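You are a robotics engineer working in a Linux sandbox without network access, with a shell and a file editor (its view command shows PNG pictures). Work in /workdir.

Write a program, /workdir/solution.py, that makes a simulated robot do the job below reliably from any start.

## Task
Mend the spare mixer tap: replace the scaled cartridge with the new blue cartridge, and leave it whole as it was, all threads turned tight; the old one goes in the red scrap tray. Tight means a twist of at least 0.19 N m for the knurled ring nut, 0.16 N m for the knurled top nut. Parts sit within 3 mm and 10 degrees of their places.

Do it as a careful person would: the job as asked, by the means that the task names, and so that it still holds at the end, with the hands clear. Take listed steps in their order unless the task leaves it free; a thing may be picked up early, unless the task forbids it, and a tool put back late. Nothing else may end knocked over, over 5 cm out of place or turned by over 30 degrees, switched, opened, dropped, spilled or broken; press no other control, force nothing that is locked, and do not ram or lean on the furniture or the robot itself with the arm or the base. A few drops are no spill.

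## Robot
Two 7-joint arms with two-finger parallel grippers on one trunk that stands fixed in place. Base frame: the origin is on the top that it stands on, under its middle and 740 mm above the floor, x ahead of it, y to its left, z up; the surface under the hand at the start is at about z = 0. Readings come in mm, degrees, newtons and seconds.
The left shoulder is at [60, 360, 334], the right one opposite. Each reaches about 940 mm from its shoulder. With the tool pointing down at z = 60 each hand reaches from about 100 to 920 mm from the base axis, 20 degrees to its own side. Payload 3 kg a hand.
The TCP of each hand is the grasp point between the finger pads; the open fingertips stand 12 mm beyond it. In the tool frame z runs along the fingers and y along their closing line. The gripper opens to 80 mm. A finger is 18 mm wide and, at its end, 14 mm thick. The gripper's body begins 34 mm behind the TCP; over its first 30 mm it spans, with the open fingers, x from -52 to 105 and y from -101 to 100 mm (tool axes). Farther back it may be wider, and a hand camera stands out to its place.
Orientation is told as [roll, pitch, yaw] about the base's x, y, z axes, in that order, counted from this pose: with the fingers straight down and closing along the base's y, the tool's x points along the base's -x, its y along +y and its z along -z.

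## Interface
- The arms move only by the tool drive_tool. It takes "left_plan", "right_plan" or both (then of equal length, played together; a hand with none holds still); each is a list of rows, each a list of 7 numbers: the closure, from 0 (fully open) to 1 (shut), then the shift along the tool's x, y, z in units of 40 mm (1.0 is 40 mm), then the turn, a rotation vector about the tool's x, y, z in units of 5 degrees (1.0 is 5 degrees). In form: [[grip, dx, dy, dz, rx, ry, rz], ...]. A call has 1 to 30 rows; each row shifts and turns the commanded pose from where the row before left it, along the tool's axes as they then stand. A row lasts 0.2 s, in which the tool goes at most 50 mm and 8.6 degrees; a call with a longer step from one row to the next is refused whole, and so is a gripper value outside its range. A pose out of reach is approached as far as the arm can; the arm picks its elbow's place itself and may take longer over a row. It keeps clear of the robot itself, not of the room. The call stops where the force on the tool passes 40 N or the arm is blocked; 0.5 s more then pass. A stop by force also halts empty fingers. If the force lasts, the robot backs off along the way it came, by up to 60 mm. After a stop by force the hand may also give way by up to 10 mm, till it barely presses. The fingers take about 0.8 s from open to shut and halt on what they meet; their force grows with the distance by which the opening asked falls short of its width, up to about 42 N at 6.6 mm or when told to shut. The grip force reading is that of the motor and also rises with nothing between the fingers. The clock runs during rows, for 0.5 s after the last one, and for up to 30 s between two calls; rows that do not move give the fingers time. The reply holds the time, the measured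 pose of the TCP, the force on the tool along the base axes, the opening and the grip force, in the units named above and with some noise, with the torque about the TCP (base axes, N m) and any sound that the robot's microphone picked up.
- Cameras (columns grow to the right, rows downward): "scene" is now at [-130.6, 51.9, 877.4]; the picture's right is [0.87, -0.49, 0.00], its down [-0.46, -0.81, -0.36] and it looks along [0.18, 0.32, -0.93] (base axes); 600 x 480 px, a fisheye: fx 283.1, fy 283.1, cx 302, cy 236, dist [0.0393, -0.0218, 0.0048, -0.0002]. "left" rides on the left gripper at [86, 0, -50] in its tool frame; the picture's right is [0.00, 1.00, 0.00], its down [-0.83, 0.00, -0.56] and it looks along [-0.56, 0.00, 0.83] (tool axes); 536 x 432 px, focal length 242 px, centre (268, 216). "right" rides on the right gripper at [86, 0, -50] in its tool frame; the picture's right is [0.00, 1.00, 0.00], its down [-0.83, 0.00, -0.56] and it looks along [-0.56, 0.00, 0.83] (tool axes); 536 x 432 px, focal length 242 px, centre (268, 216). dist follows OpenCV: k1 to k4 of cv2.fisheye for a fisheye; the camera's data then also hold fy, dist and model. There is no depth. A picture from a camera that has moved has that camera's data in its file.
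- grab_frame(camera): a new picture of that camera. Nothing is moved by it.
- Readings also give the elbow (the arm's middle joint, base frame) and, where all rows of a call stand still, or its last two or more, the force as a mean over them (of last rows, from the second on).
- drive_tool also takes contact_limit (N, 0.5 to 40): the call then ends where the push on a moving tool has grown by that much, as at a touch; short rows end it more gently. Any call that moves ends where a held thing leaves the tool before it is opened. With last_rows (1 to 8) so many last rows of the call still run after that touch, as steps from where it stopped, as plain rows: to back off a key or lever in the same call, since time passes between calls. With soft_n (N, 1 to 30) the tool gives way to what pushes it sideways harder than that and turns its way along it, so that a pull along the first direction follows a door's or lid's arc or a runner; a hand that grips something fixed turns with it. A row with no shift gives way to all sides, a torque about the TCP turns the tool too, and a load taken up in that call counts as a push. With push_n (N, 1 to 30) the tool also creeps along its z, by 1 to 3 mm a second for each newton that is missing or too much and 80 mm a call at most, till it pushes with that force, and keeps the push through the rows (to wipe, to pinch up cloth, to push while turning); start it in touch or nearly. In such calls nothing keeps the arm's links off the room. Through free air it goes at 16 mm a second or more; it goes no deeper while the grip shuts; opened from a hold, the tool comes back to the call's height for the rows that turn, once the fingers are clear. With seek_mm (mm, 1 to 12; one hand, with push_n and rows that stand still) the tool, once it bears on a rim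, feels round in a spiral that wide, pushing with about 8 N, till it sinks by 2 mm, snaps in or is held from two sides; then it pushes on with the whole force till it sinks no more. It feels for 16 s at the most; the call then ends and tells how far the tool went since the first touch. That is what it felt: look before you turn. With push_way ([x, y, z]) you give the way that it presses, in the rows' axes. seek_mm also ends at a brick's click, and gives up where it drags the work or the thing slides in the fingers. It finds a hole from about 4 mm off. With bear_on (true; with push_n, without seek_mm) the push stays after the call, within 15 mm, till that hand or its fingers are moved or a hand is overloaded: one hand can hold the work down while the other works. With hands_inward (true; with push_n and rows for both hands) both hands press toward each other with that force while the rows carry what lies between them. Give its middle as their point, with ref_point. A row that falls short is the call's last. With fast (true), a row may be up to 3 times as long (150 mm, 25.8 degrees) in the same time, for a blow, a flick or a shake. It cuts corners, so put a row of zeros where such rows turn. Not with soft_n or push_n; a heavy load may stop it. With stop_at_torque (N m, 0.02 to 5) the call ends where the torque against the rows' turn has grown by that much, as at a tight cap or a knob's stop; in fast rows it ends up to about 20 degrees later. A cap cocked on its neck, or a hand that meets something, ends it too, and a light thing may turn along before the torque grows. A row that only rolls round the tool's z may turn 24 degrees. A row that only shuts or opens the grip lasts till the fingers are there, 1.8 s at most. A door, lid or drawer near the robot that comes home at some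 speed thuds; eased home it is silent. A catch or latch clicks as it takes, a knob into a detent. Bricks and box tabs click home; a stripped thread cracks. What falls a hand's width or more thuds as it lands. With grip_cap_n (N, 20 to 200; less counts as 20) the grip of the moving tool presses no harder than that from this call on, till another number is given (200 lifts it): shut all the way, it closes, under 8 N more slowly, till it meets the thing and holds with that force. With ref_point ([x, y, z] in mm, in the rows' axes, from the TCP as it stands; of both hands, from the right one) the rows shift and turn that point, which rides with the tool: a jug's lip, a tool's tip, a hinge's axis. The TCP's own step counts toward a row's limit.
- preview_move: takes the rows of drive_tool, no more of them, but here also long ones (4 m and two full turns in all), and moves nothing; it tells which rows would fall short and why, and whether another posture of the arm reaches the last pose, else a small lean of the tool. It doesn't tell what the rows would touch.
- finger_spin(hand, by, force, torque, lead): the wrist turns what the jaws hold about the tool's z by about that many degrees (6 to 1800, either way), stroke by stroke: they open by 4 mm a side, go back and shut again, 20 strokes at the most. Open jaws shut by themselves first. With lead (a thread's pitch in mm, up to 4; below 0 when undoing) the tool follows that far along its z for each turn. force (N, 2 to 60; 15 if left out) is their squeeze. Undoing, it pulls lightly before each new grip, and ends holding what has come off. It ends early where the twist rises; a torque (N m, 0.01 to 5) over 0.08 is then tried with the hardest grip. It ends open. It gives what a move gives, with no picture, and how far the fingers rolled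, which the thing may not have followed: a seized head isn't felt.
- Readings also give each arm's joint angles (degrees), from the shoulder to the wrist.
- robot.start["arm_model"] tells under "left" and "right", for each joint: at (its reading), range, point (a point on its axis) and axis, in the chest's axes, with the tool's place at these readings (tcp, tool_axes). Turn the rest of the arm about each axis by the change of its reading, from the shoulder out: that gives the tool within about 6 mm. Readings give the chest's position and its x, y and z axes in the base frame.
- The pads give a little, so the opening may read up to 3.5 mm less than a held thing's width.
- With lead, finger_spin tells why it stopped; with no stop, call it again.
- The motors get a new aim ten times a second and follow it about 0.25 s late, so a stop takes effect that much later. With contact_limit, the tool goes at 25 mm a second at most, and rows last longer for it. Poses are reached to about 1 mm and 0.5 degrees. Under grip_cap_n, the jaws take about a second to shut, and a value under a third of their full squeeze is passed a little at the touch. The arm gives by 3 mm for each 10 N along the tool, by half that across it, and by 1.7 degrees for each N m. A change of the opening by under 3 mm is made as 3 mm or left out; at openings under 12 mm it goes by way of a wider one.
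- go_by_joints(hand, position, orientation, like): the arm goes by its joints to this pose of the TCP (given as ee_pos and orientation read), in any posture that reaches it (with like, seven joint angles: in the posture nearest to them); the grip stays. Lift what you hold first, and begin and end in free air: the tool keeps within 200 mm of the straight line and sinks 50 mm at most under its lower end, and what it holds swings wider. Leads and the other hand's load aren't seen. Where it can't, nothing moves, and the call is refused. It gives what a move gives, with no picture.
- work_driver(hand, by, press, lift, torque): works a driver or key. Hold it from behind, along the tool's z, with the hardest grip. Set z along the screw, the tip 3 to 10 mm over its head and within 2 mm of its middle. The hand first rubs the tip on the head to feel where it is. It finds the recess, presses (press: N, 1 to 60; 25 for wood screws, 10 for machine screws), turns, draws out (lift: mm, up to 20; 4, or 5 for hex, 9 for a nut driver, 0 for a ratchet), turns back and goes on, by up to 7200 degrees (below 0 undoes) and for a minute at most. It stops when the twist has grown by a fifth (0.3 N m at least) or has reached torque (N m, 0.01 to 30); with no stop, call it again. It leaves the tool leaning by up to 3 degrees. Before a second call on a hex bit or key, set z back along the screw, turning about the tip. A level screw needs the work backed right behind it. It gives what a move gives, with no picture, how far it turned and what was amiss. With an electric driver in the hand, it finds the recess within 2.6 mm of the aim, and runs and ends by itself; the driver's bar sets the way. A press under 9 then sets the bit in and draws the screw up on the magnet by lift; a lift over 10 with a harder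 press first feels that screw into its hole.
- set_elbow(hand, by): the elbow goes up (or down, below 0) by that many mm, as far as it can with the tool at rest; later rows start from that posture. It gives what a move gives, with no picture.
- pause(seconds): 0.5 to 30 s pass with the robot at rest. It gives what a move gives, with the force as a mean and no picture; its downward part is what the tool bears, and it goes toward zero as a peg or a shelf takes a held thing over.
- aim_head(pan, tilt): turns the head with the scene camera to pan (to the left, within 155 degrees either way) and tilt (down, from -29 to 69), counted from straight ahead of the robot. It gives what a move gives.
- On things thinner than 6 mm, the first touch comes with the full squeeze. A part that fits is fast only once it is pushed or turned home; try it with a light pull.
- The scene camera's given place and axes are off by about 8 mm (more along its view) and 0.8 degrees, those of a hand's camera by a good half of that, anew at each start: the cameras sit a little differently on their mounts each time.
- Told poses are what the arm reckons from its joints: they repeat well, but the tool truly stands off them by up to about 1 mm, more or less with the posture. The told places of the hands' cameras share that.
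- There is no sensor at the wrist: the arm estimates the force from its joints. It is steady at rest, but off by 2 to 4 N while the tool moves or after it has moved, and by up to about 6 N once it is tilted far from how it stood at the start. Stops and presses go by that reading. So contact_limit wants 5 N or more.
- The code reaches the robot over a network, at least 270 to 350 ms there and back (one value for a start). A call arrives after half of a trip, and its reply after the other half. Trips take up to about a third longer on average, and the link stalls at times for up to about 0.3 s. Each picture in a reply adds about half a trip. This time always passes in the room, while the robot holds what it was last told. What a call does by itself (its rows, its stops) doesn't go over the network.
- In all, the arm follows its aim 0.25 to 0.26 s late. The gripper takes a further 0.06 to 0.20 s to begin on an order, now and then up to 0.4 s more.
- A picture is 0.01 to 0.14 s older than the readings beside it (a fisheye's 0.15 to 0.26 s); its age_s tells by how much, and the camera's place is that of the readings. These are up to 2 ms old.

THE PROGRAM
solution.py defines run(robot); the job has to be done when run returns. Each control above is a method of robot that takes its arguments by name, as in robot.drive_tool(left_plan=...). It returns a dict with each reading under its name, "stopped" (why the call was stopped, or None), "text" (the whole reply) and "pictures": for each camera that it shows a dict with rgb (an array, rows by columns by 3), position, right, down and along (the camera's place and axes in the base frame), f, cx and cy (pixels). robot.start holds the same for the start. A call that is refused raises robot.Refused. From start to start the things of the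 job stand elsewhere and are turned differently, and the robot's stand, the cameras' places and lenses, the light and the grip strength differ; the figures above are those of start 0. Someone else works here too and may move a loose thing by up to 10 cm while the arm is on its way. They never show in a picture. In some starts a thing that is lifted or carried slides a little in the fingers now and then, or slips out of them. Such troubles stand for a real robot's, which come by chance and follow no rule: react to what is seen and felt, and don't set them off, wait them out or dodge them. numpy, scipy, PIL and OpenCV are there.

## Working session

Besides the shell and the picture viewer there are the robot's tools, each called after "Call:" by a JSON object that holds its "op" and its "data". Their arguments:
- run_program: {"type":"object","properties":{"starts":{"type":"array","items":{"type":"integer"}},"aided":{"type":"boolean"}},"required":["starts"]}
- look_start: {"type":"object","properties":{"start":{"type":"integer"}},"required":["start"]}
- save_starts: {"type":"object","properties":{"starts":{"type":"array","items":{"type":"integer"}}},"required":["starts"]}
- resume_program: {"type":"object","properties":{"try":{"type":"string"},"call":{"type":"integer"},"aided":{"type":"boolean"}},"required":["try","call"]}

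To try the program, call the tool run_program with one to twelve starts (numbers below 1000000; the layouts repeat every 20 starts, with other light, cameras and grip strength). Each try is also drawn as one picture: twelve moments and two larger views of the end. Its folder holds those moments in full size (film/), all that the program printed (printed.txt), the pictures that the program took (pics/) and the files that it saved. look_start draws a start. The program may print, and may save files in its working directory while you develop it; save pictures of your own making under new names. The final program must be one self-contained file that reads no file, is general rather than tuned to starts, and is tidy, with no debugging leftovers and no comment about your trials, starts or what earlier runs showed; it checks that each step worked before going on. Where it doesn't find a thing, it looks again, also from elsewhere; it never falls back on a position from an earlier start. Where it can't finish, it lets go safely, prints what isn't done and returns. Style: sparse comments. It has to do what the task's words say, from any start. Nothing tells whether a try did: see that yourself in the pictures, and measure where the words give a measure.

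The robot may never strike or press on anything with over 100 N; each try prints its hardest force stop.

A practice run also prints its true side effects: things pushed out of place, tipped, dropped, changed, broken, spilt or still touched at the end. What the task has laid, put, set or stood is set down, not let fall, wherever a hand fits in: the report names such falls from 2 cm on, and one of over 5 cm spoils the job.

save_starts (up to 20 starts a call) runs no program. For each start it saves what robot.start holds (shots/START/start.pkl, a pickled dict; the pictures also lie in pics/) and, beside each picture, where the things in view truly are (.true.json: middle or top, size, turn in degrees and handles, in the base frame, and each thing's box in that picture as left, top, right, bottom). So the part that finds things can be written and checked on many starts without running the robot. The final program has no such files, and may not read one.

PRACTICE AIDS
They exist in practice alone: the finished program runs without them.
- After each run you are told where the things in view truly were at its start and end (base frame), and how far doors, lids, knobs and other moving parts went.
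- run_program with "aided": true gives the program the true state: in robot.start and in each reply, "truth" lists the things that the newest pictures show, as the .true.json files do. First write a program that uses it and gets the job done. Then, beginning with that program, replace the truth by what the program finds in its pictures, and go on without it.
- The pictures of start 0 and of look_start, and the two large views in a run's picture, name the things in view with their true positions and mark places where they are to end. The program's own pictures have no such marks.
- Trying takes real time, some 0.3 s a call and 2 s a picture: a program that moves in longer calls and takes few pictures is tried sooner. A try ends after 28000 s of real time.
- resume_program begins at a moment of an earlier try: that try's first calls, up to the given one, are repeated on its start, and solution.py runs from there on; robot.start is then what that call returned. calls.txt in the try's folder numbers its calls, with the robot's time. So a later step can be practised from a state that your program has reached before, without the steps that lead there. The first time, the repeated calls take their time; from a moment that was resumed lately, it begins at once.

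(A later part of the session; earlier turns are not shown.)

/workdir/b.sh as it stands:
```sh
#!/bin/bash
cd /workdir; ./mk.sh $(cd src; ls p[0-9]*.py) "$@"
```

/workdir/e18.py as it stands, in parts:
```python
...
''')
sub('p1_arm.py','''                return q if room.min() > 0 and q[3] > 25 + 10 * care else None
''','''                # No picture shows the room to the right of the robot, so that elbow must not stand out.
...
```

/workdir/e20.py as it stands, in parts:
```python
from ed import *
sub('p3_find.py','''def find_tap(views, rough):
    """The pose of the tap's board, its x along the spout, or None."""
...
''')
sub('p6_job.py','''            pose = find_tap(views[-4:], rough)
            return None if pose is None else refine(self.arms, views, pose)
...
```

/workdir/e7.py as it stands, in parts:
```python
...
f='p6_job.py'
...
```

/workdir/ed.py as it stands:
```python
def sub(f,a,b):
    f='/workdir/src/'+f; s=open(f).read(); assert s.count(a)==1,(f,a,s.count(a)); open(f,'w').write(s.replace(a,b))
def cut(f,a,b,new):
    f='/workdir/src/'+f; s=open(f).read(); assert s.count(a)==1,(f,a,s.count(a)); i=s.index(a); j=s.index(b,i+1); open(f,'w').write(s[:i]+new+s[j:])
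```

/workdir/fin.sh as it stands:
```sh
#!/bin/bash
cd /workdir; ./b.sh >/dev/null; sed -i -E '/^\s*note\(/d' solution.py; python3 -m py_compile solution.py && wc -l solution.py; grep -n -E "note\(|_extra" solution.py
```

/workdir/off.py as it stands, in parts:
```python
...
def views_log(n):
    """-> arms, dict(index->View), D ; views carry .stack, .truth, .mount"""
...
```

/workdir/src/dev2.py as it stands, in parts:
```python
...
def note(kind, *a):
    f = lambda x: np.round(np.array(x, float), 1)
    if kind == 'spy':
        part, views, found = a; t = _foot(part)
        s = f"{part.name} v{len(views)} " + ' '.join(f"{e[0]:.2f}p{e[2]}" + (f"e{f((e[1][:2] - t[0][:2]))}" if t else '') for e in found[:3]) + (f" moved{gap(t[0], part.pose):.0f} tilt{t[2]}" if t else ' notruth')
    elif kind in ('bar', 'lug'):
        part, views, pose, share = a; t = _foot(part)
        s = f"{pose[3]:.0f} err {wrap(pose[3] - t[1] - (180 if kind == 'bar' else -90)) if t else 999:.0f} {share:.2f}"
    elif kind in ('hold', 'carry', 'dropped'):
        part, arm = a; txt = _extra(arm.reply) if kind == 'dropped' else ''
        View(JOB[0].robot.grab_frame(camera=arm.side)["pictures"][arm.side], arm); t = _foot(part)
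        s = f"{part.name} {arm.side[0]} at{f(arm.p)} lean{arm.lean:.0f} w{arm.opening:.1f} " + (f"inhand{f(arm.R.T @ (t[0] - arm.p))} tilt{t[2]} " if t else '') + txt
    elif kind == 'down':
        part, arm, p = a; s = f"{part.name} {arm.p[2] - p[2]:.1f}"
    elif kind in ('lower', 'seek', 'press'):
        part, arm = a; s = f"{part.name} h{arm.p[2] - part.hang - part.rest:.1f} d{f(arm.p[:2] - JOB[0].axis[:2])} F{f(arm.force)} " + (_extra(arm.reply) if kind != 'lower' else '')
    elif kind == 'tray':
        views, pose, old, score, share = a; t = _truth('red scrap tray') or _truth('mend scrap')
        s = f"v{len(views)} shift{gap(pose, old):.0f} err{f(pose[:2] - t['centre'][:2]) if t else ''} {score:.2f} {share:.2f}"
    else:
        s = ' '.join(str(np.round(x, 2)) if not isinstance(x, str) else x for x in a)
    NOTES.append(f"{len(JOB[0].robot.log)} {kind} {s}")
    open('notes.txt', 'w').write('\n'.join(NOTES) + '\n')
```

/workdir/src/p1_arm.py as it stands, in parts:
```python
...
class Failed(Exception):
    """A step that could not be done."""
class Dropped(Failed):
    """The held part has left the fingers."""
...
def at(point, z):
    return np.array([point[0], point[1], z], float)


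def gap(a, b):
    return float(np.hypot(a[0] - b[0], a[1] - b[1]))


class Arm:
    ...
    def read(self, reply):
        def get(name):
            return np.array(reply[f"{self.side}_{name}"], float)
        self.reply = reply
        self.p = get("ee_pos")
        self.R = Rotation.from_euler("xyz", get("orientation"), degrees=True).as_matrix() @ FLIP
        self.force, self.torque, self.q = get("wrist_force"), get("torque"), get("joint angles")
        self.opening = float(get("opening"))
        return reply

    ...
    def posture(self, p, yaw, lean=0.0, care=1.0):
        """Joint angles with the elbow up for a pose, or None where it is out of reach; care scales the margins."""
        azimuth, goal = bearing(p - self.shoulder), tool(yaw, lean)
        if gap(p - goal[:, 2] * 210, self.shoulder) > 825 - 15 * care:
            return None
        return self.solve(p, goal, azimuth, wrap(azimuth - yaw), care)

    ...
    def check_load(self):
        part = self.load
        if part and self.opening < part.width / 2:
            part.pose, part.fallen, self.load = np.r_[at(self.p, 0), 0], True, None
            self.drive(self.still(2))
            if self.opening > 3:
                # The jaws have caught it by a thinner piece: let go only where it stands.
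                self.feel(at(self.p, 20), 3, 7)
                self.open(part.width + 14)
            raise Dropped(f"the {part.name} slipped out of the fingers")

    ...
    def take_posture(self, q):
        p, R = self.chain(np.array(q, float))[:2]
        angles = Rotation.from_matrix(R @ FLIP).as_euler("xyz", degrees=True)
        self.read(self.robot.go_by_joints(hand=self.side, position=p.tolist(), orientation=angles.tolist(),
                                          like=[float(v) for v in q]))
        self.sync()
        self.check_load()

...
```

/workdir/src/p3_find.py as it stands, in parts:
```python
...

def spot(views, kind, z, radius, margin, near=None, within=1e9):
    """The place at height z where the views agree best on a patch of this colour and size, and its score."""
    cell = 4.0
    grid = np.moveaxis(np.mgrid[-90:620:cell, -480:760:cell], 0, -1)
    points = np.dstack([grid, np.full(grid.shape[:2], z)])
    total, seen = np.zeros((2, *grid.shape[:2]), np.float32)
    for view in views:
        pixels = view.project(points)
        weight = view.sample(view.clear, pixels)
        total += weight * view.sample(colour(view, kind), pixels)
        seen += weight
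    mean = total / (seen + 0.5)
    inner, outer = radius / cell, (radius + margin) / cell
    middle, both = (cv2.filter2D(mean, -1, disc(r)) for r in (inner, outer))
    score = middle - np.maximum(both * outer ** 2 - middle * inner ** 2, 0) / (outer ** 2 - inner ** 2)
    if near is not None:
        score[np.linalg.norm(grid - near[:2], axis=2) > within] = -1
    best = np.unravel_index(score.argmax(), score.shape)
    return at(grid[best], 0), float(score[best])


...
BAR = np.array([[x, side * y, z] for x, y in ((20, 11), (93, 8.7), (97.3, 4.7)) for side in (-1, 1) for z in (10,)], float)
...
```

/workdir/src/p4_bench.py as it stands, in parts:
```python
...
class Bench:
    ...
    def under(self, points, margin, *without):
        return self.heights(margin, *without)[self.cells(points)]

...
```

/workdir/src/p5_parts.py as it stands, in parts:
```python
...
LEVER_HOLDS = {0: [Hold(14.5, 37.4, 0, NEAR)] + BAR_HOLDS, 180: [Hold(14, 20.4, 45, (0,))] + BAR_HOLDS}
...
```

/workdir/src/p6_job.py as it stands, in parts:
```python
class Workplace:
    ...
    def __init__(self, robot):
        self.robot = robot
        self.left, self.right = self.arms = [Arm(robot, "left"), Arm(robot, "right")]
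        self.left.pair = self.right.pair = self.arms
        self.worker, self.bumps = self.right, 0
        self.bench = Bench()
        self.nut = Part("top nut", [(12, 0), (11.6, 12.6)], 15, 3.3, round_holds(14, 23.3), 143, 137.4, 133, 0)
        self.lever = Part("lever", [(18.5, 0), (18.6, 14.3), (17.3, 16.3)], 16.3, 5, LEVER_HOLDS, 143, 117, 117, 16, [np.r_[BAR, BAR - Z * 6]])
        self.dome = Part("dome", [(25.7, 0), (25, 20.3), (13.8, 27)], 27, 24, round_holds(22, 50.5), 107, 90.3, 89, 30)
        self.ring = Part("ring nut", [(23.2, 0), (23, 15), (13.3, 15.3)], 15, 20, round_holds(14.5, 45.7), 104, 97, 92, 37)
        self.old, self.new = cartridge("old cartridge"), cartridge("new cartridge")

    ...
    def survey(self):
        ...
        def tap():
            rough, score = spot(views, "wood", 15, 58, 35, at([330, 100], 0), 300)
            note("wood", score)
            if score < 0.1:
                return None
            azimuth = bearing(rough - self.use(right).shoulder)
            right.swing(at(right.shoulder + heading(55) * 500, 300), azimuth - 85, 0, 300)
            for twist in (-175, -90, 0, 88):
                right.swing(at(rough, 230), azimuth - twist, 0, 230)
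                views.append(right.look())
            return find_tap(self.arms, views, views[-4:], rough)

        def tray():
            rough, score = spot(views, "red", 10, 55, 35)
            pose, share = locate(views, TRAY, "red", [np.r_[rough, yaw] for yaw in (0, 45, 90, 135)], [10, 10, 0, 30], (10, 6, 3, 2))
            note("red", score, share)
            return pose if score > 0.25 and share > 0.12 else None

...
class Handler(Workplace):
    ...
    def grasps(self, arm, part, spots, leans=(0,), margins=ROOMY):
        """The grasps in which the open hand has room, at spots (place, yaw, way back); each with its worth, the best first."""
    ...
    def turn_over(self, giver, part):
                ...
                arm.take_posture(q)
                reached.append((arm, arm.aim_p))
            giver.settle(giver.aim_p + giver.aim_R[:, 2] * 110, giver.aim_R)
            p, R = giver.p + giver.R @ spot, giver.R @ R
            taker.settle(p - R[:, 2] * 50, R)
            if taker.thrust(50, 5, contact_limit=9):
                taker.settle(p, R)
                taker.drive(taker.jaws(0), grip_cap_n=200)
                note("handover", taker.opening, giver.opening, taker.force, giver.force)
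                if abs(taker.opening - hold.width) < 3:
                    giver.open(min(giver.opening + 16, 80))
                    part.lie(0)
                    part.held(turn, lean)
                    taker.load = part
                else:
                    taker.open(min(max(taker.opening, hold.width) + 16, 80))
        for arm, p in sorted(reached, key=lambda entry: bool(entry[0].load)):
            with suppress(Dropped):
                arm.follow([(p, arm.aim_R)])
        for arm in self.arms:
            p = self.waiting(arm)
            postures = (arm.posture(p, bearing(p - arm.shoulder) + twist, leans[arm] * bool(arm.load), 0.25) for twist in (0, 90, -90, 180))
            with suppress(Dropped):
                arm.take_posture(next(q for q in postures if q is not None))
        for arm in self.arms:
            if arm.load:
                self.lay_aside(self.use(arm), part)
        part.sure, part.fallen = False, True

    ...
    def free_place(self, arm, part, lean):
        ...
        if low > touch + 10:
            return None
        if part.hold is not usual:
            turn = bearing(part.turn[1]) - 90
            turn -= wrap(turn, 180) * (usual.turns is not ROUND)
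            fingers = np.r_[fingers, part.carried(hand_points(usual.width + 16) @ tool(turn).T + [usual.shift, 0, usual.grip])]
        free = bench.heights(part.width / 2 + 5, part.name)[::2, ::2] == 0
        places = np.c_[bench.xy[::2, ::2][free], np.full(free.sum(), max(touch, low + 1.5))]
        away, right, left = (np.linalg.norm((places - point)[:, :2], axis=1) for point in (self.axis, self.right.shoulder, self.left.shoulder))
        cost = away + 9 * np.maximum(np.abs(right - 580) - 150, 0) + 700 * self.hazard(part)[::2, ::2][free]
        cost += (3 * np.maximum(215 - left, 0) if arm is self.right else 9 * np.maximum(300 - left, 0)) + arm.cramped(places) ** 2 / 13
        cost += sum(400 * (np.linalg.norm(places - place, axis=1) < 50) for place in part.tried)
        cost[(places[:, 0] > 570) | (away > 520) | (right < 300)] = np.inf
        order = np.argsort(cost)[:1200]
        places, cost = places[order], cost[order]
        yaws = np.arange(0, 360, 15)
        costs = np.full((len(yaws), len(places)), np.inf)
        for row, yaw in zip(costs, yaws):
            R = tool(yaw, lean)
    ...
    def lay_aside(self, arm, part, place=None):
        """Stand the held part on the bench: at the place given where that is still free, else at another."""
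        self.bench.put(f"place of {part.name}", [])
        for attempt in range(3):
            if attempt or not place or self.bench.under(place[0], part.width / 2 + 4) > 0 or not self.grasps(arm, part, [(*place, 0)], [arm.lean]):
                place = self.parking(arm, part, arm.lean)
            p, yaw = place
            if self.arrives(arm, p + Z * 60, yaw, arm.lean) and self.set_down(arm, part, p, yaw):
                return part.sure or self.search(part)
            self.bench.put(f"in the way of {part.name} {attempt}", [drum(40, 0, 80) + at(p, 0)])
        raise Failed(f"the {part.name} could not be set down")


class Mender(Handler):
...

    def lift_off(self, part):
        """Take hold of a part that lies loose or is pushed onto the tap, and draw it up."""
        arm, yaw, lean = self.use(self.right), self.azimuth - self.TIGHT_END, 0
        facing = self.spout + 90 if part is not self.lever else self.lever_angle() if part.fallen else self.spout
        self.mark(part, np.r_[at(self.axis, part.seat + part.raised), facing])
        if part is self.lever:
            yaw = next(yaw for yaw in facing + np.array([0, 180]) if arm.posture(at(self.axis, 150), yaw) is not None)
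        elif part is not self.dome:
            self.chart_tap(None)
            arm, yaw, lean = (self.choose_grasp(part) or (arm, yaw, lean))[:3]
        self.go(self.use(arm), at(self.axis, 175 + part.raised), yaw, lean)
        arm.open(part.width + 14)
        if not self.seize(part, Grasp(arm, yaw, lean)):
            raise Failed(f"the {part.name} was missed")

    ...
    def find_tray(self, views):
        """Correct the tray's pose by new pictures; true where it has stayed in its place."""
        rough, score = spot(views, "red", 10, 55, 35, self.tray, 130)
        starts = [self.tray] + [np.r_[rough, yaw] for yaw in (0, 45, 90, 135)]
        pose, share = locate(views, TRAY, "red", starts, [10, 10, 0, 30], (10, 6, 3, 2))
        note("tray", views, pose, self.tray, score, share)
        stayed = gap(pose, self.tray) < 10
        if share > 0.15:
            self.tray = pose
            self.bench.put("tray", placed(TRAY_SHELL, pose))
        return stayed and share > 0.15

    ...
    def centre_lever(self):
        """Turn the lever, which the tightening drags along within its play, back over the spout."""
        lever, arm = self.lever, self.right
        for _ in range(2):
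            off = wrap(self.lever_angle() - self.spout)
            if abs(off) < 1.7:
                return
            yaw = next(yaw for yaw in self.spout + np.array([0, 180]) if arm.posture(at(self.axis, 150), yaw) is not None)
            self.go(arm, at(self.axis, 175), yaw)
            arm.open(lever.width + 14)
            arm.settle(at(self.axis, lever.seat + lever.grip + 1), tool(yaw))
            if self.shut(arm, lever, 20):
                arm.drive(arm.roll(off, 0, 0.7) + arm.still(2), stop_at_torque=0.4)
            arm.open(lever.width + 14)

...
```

```bash
cd /workdir && cat > e21.py <<'E'
from ed import *
sub('p3_find.py','def spot(views, kind, z, radius, margin, near=None, within=1e9):','def spot(views, kind, z, radius, margin, allowed=None):')
sub('p3_find.py','''    if near is not None:
        score[np.linalg.norm(grid - near[:2], axis=2) > within] = -1
''','''    if allowed:
        score[~allowed(grid)] = -1
''')
sub('p6_job.py','spot(views, "wood", 15, 58, 35, at([330, 100], 0), 300)','spot(views, "wood", 15, 58, 35, lambda grid: grid[..., 0] > 100)')
sub('p6_job.py','''        rough, score = spot(views, "red", 10, 55, 35, self.tray, 130)
''','''        rough, _ = spot(views, "red", 10, 55, 35, lambda grid: np.linalg.norm(grid - self.tray[:2], axis=2) <= 130)
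''')
sub('p6_job.py','note("tray", views, pose, self.tray, score, share)','note("tray", views, pose, self.tray, 0, share)')
sub('p1_arm.py','self.force, self.torque, self.q = get("wrist_force"), get("torque"), get("joint angles")','self.q = get("joint angles")')
sub('p6_job.py','note("handover", taker.opening, giver.opening, taker.force, giver.force)','note("handover", taker.opening, giver.opening)')
sub('dev2.py','F{f(arm.force)}',"F{f(arm.reply[arm.side + '_wrist_force'])}")
sub('p6_job.py','''16.3, 5, LEVER_HOLDS, 143, 117, 117, 16, [np.r_[BAR, BAR - Z * 6]])''','''16.3, 5, LEVER_HOLDS, 143, 117, 117, 16,
                          [np.r_[BAR, BAR - Z * 6]])''')
sub('p6_job.py','''        away, right, left = (np.linalg.norm((places - point)[:, :2], axis=1) for point in (self.axis, self.right.shoulder, self.left.shoulder))
''','''        away, right, left = (np.linalg.norm((places - point)[:, :2], axis=1)
                             for point in (self.axis, self.right.shoulder, self.left.shoulder))
''')
sub('p6_job.py','''            if attempt or not place or self.bench.under(place[0], part.width / 2 + 4) > 0 or not self.grasps(arm, part, [(*place, 0)], [arm.lean]):
''','''            taken = attempt or not place or self.bench.under(place[0], part.width / 2 + 4) > 0
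            if taken or not self.grasps(arm, part, [(*place, 0)], [arm.lean]):
''')
sub('p6_job.py','''            yaw = next(yaw for yaw in facing + np.array([0, 180]) if arm.posture(at(self.axis, 150), yaw) is not None)
''','''            yaw = self.along_lever(facing)
''')
sub('p6_job.py','''            yaw = next(yaw for yaw in self.spout + np.array([0, 180]) if arm.posture(at(self.axis, 150), yaw) is not None)
''','''            yaw = self.along_lever(self.spout)
''')
sub('p6_job.py','''    def lift_off(self, part):
''','''    def along_lever(self, facing):
        """The yaw at which the right hand can take the lever on the tap by its hub."""
        for yaw in (facing, facing + 180):
            if self.right.posture(at(self.axis, 150), yaw) is not None:
                return yaw
        raise Failed("the lever is out of reach")

    def lift_off(self, part):
''')
sub('p6_job.py','arm.take_posture(next(q for q in postures if q is not None))','arm.take_posture(next((q for q in postures if q is not None), arm.q))')
E
python3 e21.py; grep -n "\.force\b\|\.torque\b" src/p*.py src/dev[12].py; ./fin.sh; python3 unused.py
cat > t59.py <<'E'
from off import *
for d in sorted(glob.glob('runs/048_*')+glob.glob('runs/05[0-2]_*'))[int(sys.argv[1])::2]:
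  n=d.split('/')[1]
  A,V,D=views_log(n)
  ids=[i for i,v in V.items() if 'tap/look' in v.stack][:4]
  st=[v for i,v in V.items() if i<ids[0]][::2]
  for a in A.values(): a.mount=[v for v in V.values() if v.arm is a][-1].mount
  tr=np.array([t for t in D['start']['truth'] if t['name']=='chrome dome'][0]['centre'][:2])
  a=spot(st,"wood",15,58,35,lambda g:g[...,0]>100)
  b=spot(st,"wood",15,58,35,lambda g:(g[...,0]>100)&(np.linalg.norm(g-tr,axis=2)>90))
  print(n,round(gap(a[0],tr)),round(a[1],2),b[0][:2],round(b[1],2),flush=True)
E
(python3 t59.py 0 > /tmp/a0.txt 2>&1 & python3 t59.py 1 > /tmp/a1.txt 2>&1; wait); sort -k2 -n /tmp/a0.txt /tmp/a1.txt | tail -3;  awk '{print $NF,$0}' /tmp/a0.txt /tmp/a1.txt | sort -n | tail -5
```

```text
1930 solution.py
unused def run
unused def __init__
unused def __init__
unused def __init__
unused def __init__
unused def __init__
stored only ['_']
carve unused locals ['votes']
long lines []
['# No picture shows the room to the right of the robot, so that elbow must not stand out.', '# The jaws have caught it by a thinner piece: let go only where it stands.', '# A way to hold a part: how high and how wide, how far from its middle, and at which turns of the hand against it.', '# In a skewed hold the jaws turn the part square as they shut.', '# A hand that comes to a part under the spout goes down so far back from it, and in and out level.', "# The hand's own view may be blocked: trust a part that was found unmoved after the last such miss.", '# It is on its thread, though it may have slid in the fingers.']
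052_start1082 9 0.41 [618. 332.] 0.21
052_start1087 9 0.39 [ 254. -148.] 0.16
052_start1093 13 0.39 [ 246. -148.] 0.18
0.22 051_start1052 5 0.37 [ 250. -448.] 0.22
0.22 051_start1057 6 0.37 [ 254. -448.] 0.22
0.23 051_start1045 6 0.38 [ 250. -448.] 0.23
0.23 051_start1046 6 0.38 [ 254. -448.] 0.23
0.23 051_start1049 6 0.36 [ 254. -448.] 0.23
```

```bash
cd /workdir && cp -r src old/src_c11b && cp solution.py old/solution_c11b.py
```

```text
(no output)
```

Call:
{"op": "run_program", "data": {"starts": [200,201,202,203,204,205,206,207,208,209,210,211]}}

```text
start 200: the program ran to its end; ended at 869 s after 489 calls; force stops 0; side effects: none; picture: runs/053_start200/film.png
truly, at the start (base frame, mm): blue cartridge middle [309.0, 180.0, 36.0], turned 177.0 degrees; loose chrome lever middle [232.0, 35.0, 125.0], turned -90.0 degrees; chrome dome middle [232.0, -5.0, 103.0], turned -90.0 degrees; knurled top nut middle [232.0, -5.0, 141.0], turned -90.0 degrees; mend scrap top [88.0, 142.0, 4.0], turned 17.0 degrees; vent tube middle [412.0, -143.0, 51.0], turned 90.0 degrees; tap leaflet middle [520.0, 120.0, 133.0], turned -94.0 degrees; vent tube middle [412.0, -205.0, 51.0], turned 90.0 degrees; vent tube middle [412.0, -267.0, 51.0], turned 90.0 degrees
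truly, at the end (base frame, mm): loose chrome lever middle [232.0, 34.0, 125.0], turned -90.0 degrees; chrome dome middle [232.0, -5.0, 103.0], turned -91.0 degrees; knurled top nut middle [232.0, -5.0, 141.0], turned 127.0 degrees; scaled cartridge middle [90.0, 138.0, 40.0], turned -50.0 degrees; mend scrap top [88.0, 142.0, 4.0], turned 17.0 degrees; red scrap tray middle [88.0, 142.0, 13.0], turned 17.0 degrees; yellow hood middle [197.0, -143.0, 23.0], turned 90.0 degrees; tap leaflet middle [520.0, 120.0, 133.0], turned -94.0 degrees
The tap is mended.

start 201: the program ran to its end; ended at 902 s after 503 calls; force stops 0; side effects: none; picture: runs/053_start201/film.png
truly, at the start (base frame, mm): blue cartridge middle [155.0, 164.0, 36.0], turned 70.0 degrees; loose chrome lever middle [282.0, 85.0, 125.0], turned -90.0 degrees; chrome dome middle [282.0, 45.0, 103.0], turned -90.0 degrees; knurled top nut middle [282.0, 45.0, 141.0], turned -90.0 degrees; mend scrap top [282.0, 285.0, 4.0], turned -90.0 degrees; tap leaflet middle [528.0, 230.0, 133.0], turned -97.0 degrees; vent tube middle [462.0, -93.0, 51.0], turned 90.0 degrees; vent tube middle [462.0, -155.0, 51.0], turned 90.0 degrees; green baby bottle middle [357.0, -100.0, 55.0], turned -70.0 degrees; red scrap tray middle [282.0, 285.0, 13.0], turned -90.0 degrees; vent tube middle [462.0, -217.0, 51.0], turned 90.0 degrees; vent stand middle [462.0, -155.0, 23.0], turned -90.0 degrees; yellow baby bottle middle [357.0, -183.0, 55.0], turned -50.0 degrees
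truly, at the end (base frame, mm): loose chrome lever middle [282.0, 84.0, 125.0], turned -91.0 degrees; chrome dome middle [282.0, 45.0, 103.0], turned -90.0 degrees; knurled top nut middle [282.0, 45.0, 141.0], turned 130.0 degrees; scaled cartridge middle [280.0, 283.0, 40.0], turned -82.0 degrees; mend scrap top [282.0, 285.0, 4.0], turned -90.0 degrees; tap leaflet middle [528.0, 230.0, 133.0], turned -97.0 degrees; red scrap tray middle [282.0, 285.0, 13.0], turned -90.0 degrees; pan support middle [347.0, 600.0, 22.0], turned -70.0 degrees; vent tube middle [462.0, -93.0, 51.0], turned 90.0 degrees; green baby bottle middle [357.0, -100.0, 55.0], turned -70.0 degrees; yellow hood middle [247.0, -93.0, 23.0], turned 90.0 degrees; coffee pot ring middle [172.0, 610.0, 6.0], turned 90.0 degrees
The tap is mended.

start 202: the program ran to its end; ended at 949 s after 514 calls; force stops 0; side effects: none; picture: runs/053_start202/film.png
truly, at the start (base frame, mm): loose chrome lever middle [282.0, 385.0, 125.0], turned -90.0 degrees; chrome dome middle [282.0, 345.0, 103.0], turned -90.0 degrees; knurled top nut middle [282.0, 345.0, 141.0], turned -90.0 degrees; mend scrap top [282.0, 585.0, 4.0], turned -90.0 degrees; vent tube middle [462.0, 83.0, 51.0], turned 90.0 degrees; vent tube middle [462.0, 145.0, 51.0], turned 90.0 degrees; vent tube middle [462.0, 207.0, 51.0], turned 90.0 degrees; yellow baby bottle middle [357.0, 117.0, 55.0], turned -50.0 degrees; vent stand middle [462.0, 145.0, 23.0], turned -90.0 degrees; green baby bottle middle [357.0, 200.0, 55.0], turned -70.0 degrees; baby bottle leaflet middle [631.0, -105.0, 133.0], turned -90.0 degrees; bottle holder middle [357.0, -105.0, 16.0], turned -90.0 degrees; teat middle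 [247.0, 51.0, 19.0], turned 90.0 degrees; green hood middle [247.0, -27.0, 23.0], turned 90.0 degrees; tap leaflet middle [628.0, 493.0, 133.0], turned -90.0 degrees; red scrap tray middle [282.0, 585.0, 13.0], turned -90.0 degrees
truly, at the end (base frame, mm): loose chrome lever middle [282.0, 384.0, 125.0], turned -91.0 degrees; chrome dome middle [282.0, 345.0, 103.0], turned -89.0 degrees; knurled top nut middle [282.0, 345.0, 141.0], turned 126.0 degrees; scaled cartridge middle [281.0, 585.0, 40.0], turned -37.0 degrees; red scrap tray middle [282.0, 585.0, 13.0], turned -90.0 degrees; coffee pot ring middle [172.0, 910.0, 6.0], turned 90.0 degrees; pan support middle [347.0, 900.0, 22.0], turned -70.0 degrees; baby bottle leaflet middle [631.0, -105.0, 133.0], turned -90.0 degrees; pink baby bottle middle [357.0, -330.0, 55.0], turned -90.0 degrees; bottle holder middle [357.0, -105.0, 16.0], turned -90.0 degrees; vent tube middle [462.0, 83.0, 51.0], turned 90.0 degrees; tap leaflet middle [628.0, 493.0, 133.0], turned -90.0 degrees
The tap is mended.

start 203: the program ran to its end; ended at 968 s after 565 calls; force stops 0; side effects: none; picture: runs/053_start203/film.png
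truly, at the start (base frame, mm): blue cartridge middle [389.0, -26.0, 36.0], turned -111.0 degrees; loose chrome lever middle [282.0, 85.0, 125.0], turned -90.0 degrees; chrome dome middle [282.0, 45.0, 103.0], turned -90.0 degrees; knurled top nut middle [282.0, 45.0, 141.0], turned -90.0 degrees; mend scrap top [282.0, 285.0, 4.0], turned -90.0 degrees; vent tube middle [462.0, -155.0, 51.0], turned 90.0 degrees; vent tube middle [462.0, -93.0, 51.0], turned 90.0 degrees; vent tube middle [462.0, -217.0, 51.0], turned 90.0 degrees; baby bottle leaflet middle [631.0, -405.0, 133.0], turned -90.0 degrees; tap leaflet middle [559.0, 237.0, 133.0], turned -83.0 degrees; vent stand middle [462.0, -155.0, 23.0], turned -90.0 degrees; yellow baby bottle middle [357.0, -183.0, 55.0], turned -50.0 degrees; green baby bottle middle [357.0, -100.0, 55.0], turned -70.0 degrees; pan support middle [347.0, 600.0, 22.0], turned -70.0 degrees; red scrap tray middle [282.0, 285.0, 13.0], turned -90.0 degrees
truly, at the end (base frame, mm): loose chrome lever middle [283.0, 84.0, 125.0], turned -91.0 degrees; chrome dome middle [282.0, 45.0, 103.0], turned -90.0 degrees; knurled top nut middle [282.0, 45.0, 141.0], turned -147.0 degrees; scaled cartridge middle [281.0, 287.0, 40.0], turned -82.0 degrees; mend scrap top [282.0, 285.0, 4.0], turned -90.0 degrees; red scrap tray middle [282.0, 285.0, 13.0], turned -90.0 degrees; tap leaflet middle [559.0, 237.0, 133.0], turned -83.0 degrees; pan support middle [347.0, 600.0, 22.0], turned -70.0 degrees; vent tube middle [462.0, -93.0, 51.0], turned 90.0 degrees; green baby bottle middle [357.0, -100.0, 55.0], turned -70.0 degrees; yellow hood middle [247.0, -93.0, 23.0], turned 90.0 degrees; coffee pot ring middle [172.0, 610.0, 6.0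], turned 90.0 degrees
The tap is mended.

start 204: the program ran to its end; ended at 872 s after 485 calls; force stops 0; side effects: none; picture: runs/053_start204/film.png
truly, at the start (base frame, mm): blue cartridge middle [370.0, 187.0, 36.0], turned 107.0 degrees; loose chrome lever middle [282.0, 135.0, 125.0], turned -90.0 degrees; chrome dome middle [282.0, 95.0, 103.0], turned -90.0 degrees; knurled top nut middle [282.0, 95.0, 141.0], turned -90.0 degrees; mend scrap top [198.0, 279.0, 4.0], turned 81.0 degrees; vent tube middle [462.0, -43.0, 51.0], turned 90.0 degrees; tap leaflet middle [616.0, 197.0, 133.0], turned -88.0 degrees; vent tube middle [462.0, -105.0, 51.0], turned 90.0 degrees; green baby bottle middle [357.0, -50.0, 55.0], turned -70.0 degrees; vent tube middle [462.0, -167.0, 51.0], turned 90.0 degrees; vent stand middle [462.0, -105.0, 23.0], turned -90.0 degrees; yellow baby bottle middle [357.0, -133.0, 55.0], turned -50.0 degrees; pan support middle [347.0, 650.0, 22.0], turned -70.0 degrees; yellow hood middle [247.0, -43.0, 23.0], turned 90.0 degrees
truly, at the end (base frame, mm): loose chrome lever middle [284.0, 134.0, 125.0], turned -92.0 degrees; chrome dome middle [282.0, 95.0, 103.0], turned -98.0 degrees; knurled top nut middle [282.0, 95.0, 141.0], turned 125.0 degrees; scaled cartridge middle [214.0, 276.0, 40.0], turned -31.0 degrees; mend scrap top [198.0, 279.0, 4.0], turned 81.0 degrees; red scrap tray middle [198.0, 279.0, 13.0], turned 81.0 degrees; tap leaflet middle [616.0, 197.0, 133.0], turned -88.0 degrees; pan support middle [347.0, 650.0, 22.0], turned -70.0 degrees; coffee pot ring middle [172.0, 660.0, 6.0], turned 90.0 degrees; yellow hood middle [247.0, -43.0, 23.0], turned 90.0 degrees;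 green baby bottle middle [357.0, -50.0, 55.0], turned -70.0 degrees; vent tube middle [462.0, -43.0, 51.0], turned 90.0 degrees
The tap is mended.

start 205: the program ran to its end; ended at 833 s after 485 calls; force stops 0; side effects: none; picture: runs/053_start205/film.png
truly, at the start (base frame, mm): blue cartridge middle [366.0, 163.0, 36.0], turned 161.0 degrees; loose chrome lever middle [282.0, 85.0, 125.0], turned -90.0 degrees; chrome dome middle [282.0, 45.0, 103.0], turned -90.0 degrees; knurled top nut middle [282.0, 45.0, 141.0], turned -90.0 degrees; mend scrap top [217.0, 238.0, 4.0], turned -173.0 degrees; vent tube middle [462.0, -93.0, 51.0], turned 90.0 degrees; vent tube middle [462.0, -155.0, 51.0], turned 90.0 degrees; vent tube middle [462.0, -217.0, 51.0], turned 90.0 degrees; green baby bottle middle [357.0, -100.0, 55.0], turned -70.0 degrees; vent stand middle [462.0, -155.0, 23.0], turned -90.0 degrees; yellow baby bottle middle [357.0, -183.0, 55.0], turned -50.0 degrees; pan support middle [347.0, 600.0, 22.0], turned -70.0 degrees; tap leaflet middle [612.0, 176.0, 133.0], turned -86.0 degrees; yellow hood middle [247.0, -93.0, 23.0], turned 90.0 degrees
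truly, at the end (base frame, mm): loose chrome lever middle [282.0, 84.0, 125.0], turned -91.0 degrees; chrome dome middle [282.0, 45.0, 103.0], turned -90.0 degrees; knurled top nut middle [282.0, 45.0, 141.0], turned 129.0 degrees; scaled cartridge middle [217.0, 238.0, 40.0], turned -52.0 degrees; mend scrap top [217.0, 238.0, 4.0], turned -173.0 degrees; red scrap tray middle [217.0, 238.0, 13.0], turned -173.0 degrees; tap leaflet middle [612.0, 176.0, 133.0], turned -86.0 degrees; pan support middle [347.0, 600.0, 22.0], turned -70.0 degrees; coffee pot ring middle [172.0, 610.0, 6.0], turned 90.0 degrees; yellow hood middle [247.0, -93.0, 23.0], turned 90.0 degrees; green baby bottle middle [357.0, -100.0, 55.0], turned -70.0 degrees; vent tube middle [462.0, -93.0, 51.0], turned 90.0 degrees
The tap is mended.

start 206: the program ran to its end; ended at 834 s after 478 calls; force stops 0; side effects: none; picture: runs/053_start206/film.png
truly, at the start (base frame, mm): blue cartridge middle [180.0, 105.0, 36.0], turned -81.0 degrees; loose chrome lever middle [282.0, 85.0, 125.0], turned -90.0 degrees; chrome dome middle [282.0, 45.0, 103.0], turned -90.0 degrees; knurled top nut middle [282.0, 45.0, 141.0], turned -90.0 degrees; mend scrap top [282.0, 285.0, 4.0], turned -90.0 degrees; vent tube middle [462.0, -93.0, 51.0], turned 90.0 degrees; vent tube middle [462.0, -155.0, 51.0], turned 90.0 degrees; vent tube middle [462.0, -217.0, 51.0], turned 90.0 degrees; vent stand middle [462.0, -155.0, 23.0], turned -90.0 degrees; green baby bottle middle [357.0, -100.0, 55.0], turned -70.0 degrees; yellow baby bottle middle [357.0, -183.0, 55.0], turned -50.0 degrees; tap leaflet middle [613.0, 240.0, 133.0], turned -93.0 degrees; yellow hood middle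 [247.0, -93.0, 23.0], turned 90.0 degrees; baby bottle leaflet middle [631.0, -405.0, 133.0], turned -90.0 degrees
truly, at the end (base frame, mm): loose chrome lever middle [282.0, 84.0, 125.0], turned -90.0 degrees; chrome dome middle [282.0, 45.0, 103.0], turned -90.0 degrees; knurled top nut middle [282.0, 45.0, 141.0], turned 130.0 degrees; scaled cartridge middle [280.0, 288.0, 40.0], turned -82.0 degrees; mend scrap top [282.0, 285.0, 4.0], turned -90.0 degrees; red scrap tray middle [282.0, 285.0, 13.0], turned -90.0 degrees; tap leaflet middle [613.0, 240.0, 133.0], turned -93.0 degrees; pan support middle [347.0, 600.0, 22.0], turned -70.0 degrees; vent tube middle [462.0, -93.0, 51.0], turned 90.0 degrees; green baby bottle middle [357.0, -100.0, 55.0], turned -70.0 degrees; yellow hood middle [247.0, -93.0, 23.0], turned 90.0 degrees; coffee pot ring middle [172.0, 610.0, 6.0], turned 90.0 degrees
The tap is mended.

start 207: the program ran to its end; ended at 1009 s after 529 calls; force stops 0; side effects: none; picture: runs/053_start207/film.png
truly, at the start (base frame, mm): blue cartridge middle [384.0, 281.0, 36.0], turned 162.0 degrees; loose chrome lever middle [282.0, 385.0, 125.0], turned -90.0 degrees; chrome dome middle [282.0, 345.0, 103.0], turned -90.0 degrees; knurled top nut middle [282.0, 345.0, 141.0], turned -90.0 degrees; mend scrap top [208.0, 570.0, 4.0], turned 87.0 degrees; vent tube middle [462.0, 83.0, 51.0], turned 90.0 degrees; vent tube middle [462.0, 145.0, 51.0], turned 90.0 degrees; vent tube middle [462.0, 207.0, 51.0], turned 90.0 degrees; yellow baby bottle middle [357.0, 117.0, 55.0], turned -50.0 degrees; baby bottle leaflet middle [631.0, -105.0, 133.0], turned -90.0 degrees; vent stand middle [462.0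, 145.0, 23.0], turned -90.0 degrees; green baby bottle middle [357.0, 200.0, 55.0], turned -70.0 degrees; tap leaflet middle [560.0, 505.0, 133.0], turned -82.0 degrees; red scrap tray middle [208.0, 570.0, 13.0], turned 87.0 degrees; bottle holder middle [357.0, -105.0, 16.0], turned -90.0 degrees; green hood middle [247.0, -27.0, 23.0], turned 90.0 degrees
truly, at the end (base frame, mm): loose chrome lever middle [282.0, 384.0, 125.0], turned -88.0 degrees; chrome dome middle [282.0, 345.0, 103.0], turned -89.0 degrees; knurled top nut middle [282.0, 345.0, 141.0], turned 128.0 degrees; scaled cartridge middle [209.0, 569.0, 40.0], turned -18.0 degrees; red scrap tray middle [208.0, 570.0, 13.0], turned 87.0 degrees; coffee pot ring middle [172.0, 910.0, 6.0], turned 90.0 degrees; pan support middle [347.0, 900.0, 22.0], turned -70.0 degrees; baby bottle leaflet middle [631.0, -105.0, 133.0], turned -90.0 degrees; tap leaflet middle [560.0, 505.0, 133.0], turned -82.0 degrees; pink baby bottle middle [357.0, -330.0, 55.0], turned -90.0 degrees; bottle holder middle [357.0, -105.0, 16.0], turned -90.0 degrees; vent tube middle [462.0, 83.0, 51.0], turned 90.0 degrees
The tap is mended.

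start 208: the program ran to its end; ended at 927 s after 500 calls; force stops 0; side effects: none; picture: runs/053_start208/film.png
truly, at the start (base frame, mm): blue cartridge middle [103.0, 178.0, 36.0], turned -69.0 degrees; loose chrome lever middle [232.0, 85.0, 125.0], turned -90.0 degrees; chrome dome middle [232.0, 45.0, 103.0], turned -90.0 degrees; knurled top nut middle [232.0, 45.0, 141.0], turned -90.0 degrees; mend scrap top [232.0, 285.0, 4.0], turned -90.0 degrees; pan support middle [297.0, 600.0, 22.0], turned -70.0 degrees; vent tube middle [412.0, -93.0, 51.0], turned 90.0 degrees; tap leaflet middle [472.0, 177.0, 133.0], turned -103.0 degrees; vent tube middle [412.0, -155.0, 51.0], turned 90.0 degrees; vent tube middle [412.0, -217.0, 51.0], turned 90.0 degrees; vent stand middle [412.0, -155.0, 23.0], turned -90.0 degrees
truly, at the end (base frame, mm): loose chrome lever middle [232.0, 84.0, 125.0], turned -91.0 degrees; chrome dome middle [232.0, 45.0, 103.0], turned -91.0 degrees; knurled top nut middle [232.0, 45.0, 141.0], turned 126.0 degrees; scaled cartridge middle [231.0, 283.0, 40.0], turned -45.0 degrees; mend scrap top [232.0, 285.0, 4.0], turned -90.0 degrees; red scrap tray middle [232.0, 285.0, 13.0], turned -90.0 degrees; tap leaflet middle [472.0, 177.0, 133.0], turned -103.0 degrees; pan support middle [297.0, 600.0, 22.0], turned -70.0 degrees; coffee pot ring middle [122.0, 610.0, 6.0], turned 90.0 degrees
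The tap is mended.

start 209: the program ran to its end; ended at 1035 s after 598 calls; force stops 0; side effects: none; picture: runs/053_start209/film.png
truly, at the start (base frame, mm): blue cartridge middle [140.0, 72.0, 36.0], turned -87.0 degrees; loose chrome lever middle [282.0, 85.0, 125.0], turned -90.0 degrees; chrome dome middle [282.0, 45.0, 103.0], turned -90.0 degrees; knurled top nut middle [282.0, 45.0, 141.0], turned -90.0 degrees; mend scrap top [282.0, 285.0, 4.0], turned -90.0 degrees; vent tube middle [462.0, -93.0, 51.0], turned 90.0 degrees; vent tube middle [462.0, -155.0, 51.0], turned 90.0 degrees; vent tube middle [462.0, -217.0, 51.0], turned 90.0 degrees; vent stand middle [462.0, -155.0, 23.0], turned -90.0 degrees; tap leaflet middle [567.0, 177.0, 133.0], turned -105.0 degrees; green baby bottle middle [357.0, -100.0, 55.0], turned -70.0 degrees; yellow baby bottle middle [357.0, -183.0, 55.0], turned -50.0 degrees; pan support middle [347.0, 600.0, 22.0], turned -70.0 degrees; red scrap tray middle [282.0, 285.0, 13.0], turned -90.0 degrees; yellow hood middle [247.0, -93.0, 23.0], turned 90.0 degrees; baby bottle leaflet middle [631.0, -405.0, 133.0], turned -90.0 degrees
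truly, at the end (base frame, mm): loose chrome lever middle [282.0, 84.0, 125.0], turned -91.0 degrees; chrome dome middle [282.0, 45.0, 103.0], turned -5.0 degrees; knurled top nut middle [282.0, 45.0, 141.0], turned 128.0 degrees; scaled cartridge middle [279.0, 284.0, 40.0], turned -82.0 degrees; mend scrap top [282.0, 285.0, 4.0], turned -90.0 degrees; red scrap tray middle [282.0, 285.0, 13.0], turned -90.0 degrees; tap leaflet middle [567.0, 177.0, 133.0], turned -105.0 degrees; pan support middle [347.0, 600.0, 22.0], turned -70.0 degrees; vent tube middle [462.0, -93.0, 51.0], turned 90.0 degrees; green baby bottle middle [357.0, -100.0, 55.0], turned -70.0 degrees; yellow hood middle [247.0, -93.0, 23.0], turned 90.0 degrees; coffee pot ring middle [172.0, 610.0, 6.0], turned 90.0 degrees
The tap is mended.

start 210: the program ran to its end; ended at 944 s after 547 calls; force stops 0; side effects: none; picture: runs/053_start210/film.png
truly, at the start (base frame, mm): blue cartridge middle [199.0, 222.0, 36.0], turned -51.0 degrees; loose chrome lever middle [232.0, 135.0, 125.0], turned -90.0 degrees; chrome dome middle [232.0, 95.0, 103.0], turned -90.0 degrees; knurled top nut middle [232.0, 95.0, 141.0], turned -90.0 degrees; mend scrap top [232.0, 335.0, 4.0], turned -90.0 degrees; vent tube middle [412.0, -43.0, 51.0], turned 90.0 degrees; tap leaflet middle [580.0, 278.0, 133.0], turned -89.0 degrees; vent tube middle [412.0, -105.0, 51.0], turned 90.0 degrees; pan support middle [297.0, 650.0, 22.0], turned -70.0 degrees; red scrap tray middle [232.0, 335.0, 13.0], turned -90.0 degrees; vent tube middle [412.0, -167.0, 51.0], turned 90.0 degrees; vent stand middle [412.0, -105.0, 23.0], turned -90.0 degrees; green baby bottle middle [307.0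, -50.0, 55.0], turned -70.0 degrees; yellow baby bottle middle [307.0, -133.0, 55.0], turned -50.0 degrees
truly, at the end (base frame, mm): loose chrome lever middle [232.0, 134.0, 125.0], turned -90.0 degrees; chrome dome middle [232.0, 95.0, 103.0], turned -90.0 degrees; knurled top nut middle [232.0, 95.0, 141.0], turned 134.0 degrees; scaled cartridge middle [231.0, 317.0, 40.0], turned -22.0 degrees; mend scrap top [232.0, 335.0, 4.0], turned -90.0 degrees; red scrap tray middle [232.0, 335.0, 13.0], turned -90.0 degrees; tap leaflet middle [580.0, 278.0, 133.0], turned -89.0 degrees; pan support middle [297.0, 650.0, 22.0], turned -70.0 degrees; coffee pot ring middle [122.0, 660.0, 6.0], turned 90.0 degrees
The tap is mended.

start 211: the program ran to its end; ended at 872 s after 478 calls; force stops 0; side effects: none; picture: runs/053_start211/film.png
truly, at the start (base frame, mm): blue cartridge middle [164.0, 231.0, 36.0], turned 19.0 degrees; loose chrome lever middle [282.0, 85.0, 125.0], turned -90.0 degrees; chrome dome middle [282.0, 45.0, 103.0], turned -90.0 degrees; knurled top nut middle [282.0, 45.0, 141.0], turned -90.0 degrees; mend scrap top [282.0, 285.0, 4.0], turned -90.0 degrees; tap leaflet middle [625.0, 74.0, 133.0], turned -91.0 degrees; vent tube middle [462.0, -93.0, 51.0], turned 90.0 degrees; vent tube middle [462.0, -155.0, 51.0], turned 90.0 degrees; vent tube middle [462.0, -217.0, 51.0], turned 90.0 degrees; vent stand middle [462.0, -155.0, 23.0], turned -90.0 degrees; green baby bottle middle [357.0, -100.0, 55.0], turned -70.0 degrees; yellow baby bottle middle [357.0, -183.0, 55.0], turned -50.0 degrees; pan support middle [347.0, 600.0, 22.0], turned -70.0 degrees
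truly, at the end (base frame, mm): loose chrome lever middle [282.0, 84.0, 125.0], turned -91.0 degrees; chrome dome middle [282.0, 45.0, 103.0], turned -90.0 degrees; knurled top nut middle [282.0, 45.0, 141.0], turned 126.0 degrees; scaled cartridge middle [280.0, 281.0, 40.0], turned -82.0 degrees; mend scrap top [282.0, 285.0, 4.0], turned -90.0 degrees; red scrap tray middle [282.0, 285.0, 13.0], turned -90.0 degrees; tap leaflet middle [625.0, 74.0, 133.0], turned -91.0 degrees; pan support middle [347.0, 600.0, 22.0], turned -70.0 degrees; vent tube middle [462.0, -93.0, 51.0], turned 90.0 degrees; green baby bottle middle [357.0, -100.0, 55.0], turned -70.0 degrees; yellow hood middle [247.0, -93.0, 23.0], turned 90.0 degrees; coffee pot ring middle [172.0, 610.0, 6.0], turned 90.0 degrees
The tap is mended.
```

```bash
cd /workdir; ls runs/053_start209 | head; head -5 runs/053_start209/calls.txt | cut -c1-250; for d in runs/053_*; do echo $d $(grep -c "left the tool" $d/calls.txt) $(grep -c -i "thud" $d/calls.txt) $(grep -c -i "go_by_joints" $d/calls.txt); done; grep -h -i -o -E "stopped[^;]*" runs/053_start209/calls.txt | sort | uniq -c | sort -rn | head
```

```text
calls.txt
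film
film.png
pics
printed.txt
solution.py
1 2.4 s drive_tool
2 3.4 s drive_tool
3 3.8 s grab_frame
4 4.9 s drive_tool
5 5.9 s drive_tool
runs/053_start200 0 0 12
runs/053_start201 0 0 5
runs/053_start202 0 0 15
runs/053_start203 0 0 5
runs/053_start204 0 0 8
runs/053_start205 0 0 5
runs/053_start206 0 0 4
runs/053_start207 0 0 15
runs/053_start208 0 0 7
runs/053_start209 0 0 7
runs/053_start210 0 0 10
runs/053_start211 0 0 3
```

View /workdir/runs/053_start209/film.png

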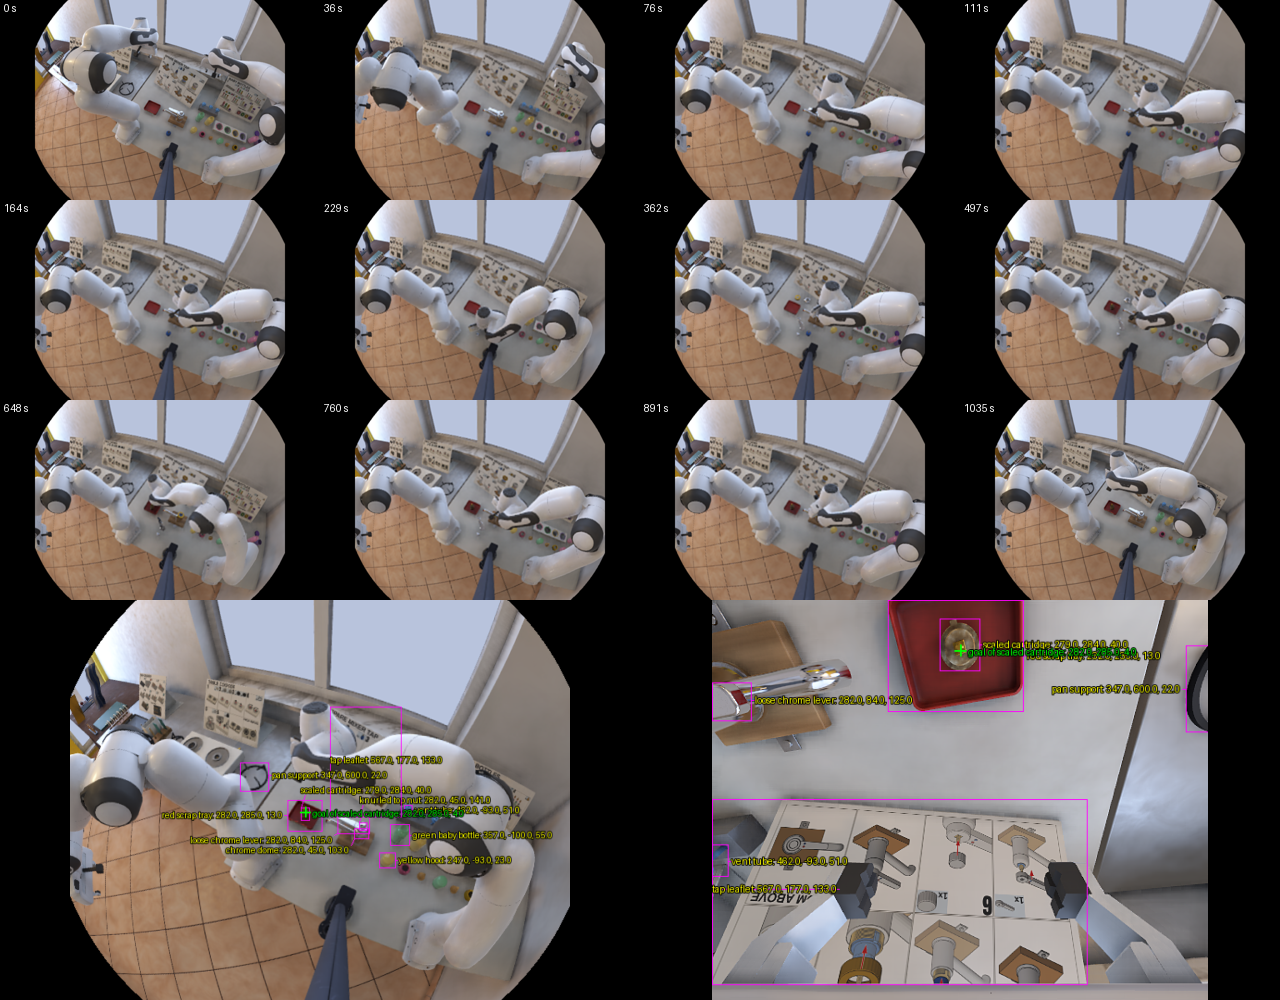

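```bash
cd /workdir && cat > e22.py <<'E'
from ed import *
sub('p1_arm.py','''            part.pose, part.fallen, self.load = np.r_[at(self.p, 0), 0], True, None
''','''            print(f"The {part.name} slipped out of the fingers.")
            part.pose, part.fallen, self.load = np.r_[at(self.p, 0), 0], True, None
''')
sub('p1_arm.py','''raise Dropped(f"the {part.name} slipped out of the fingers")''','''raise Dropped(f"the {part.name} was dropped")''')
E
python3 e22.py; ./b.sh dev1.py dev2.py
```

```text
2033 ../solution.py
```

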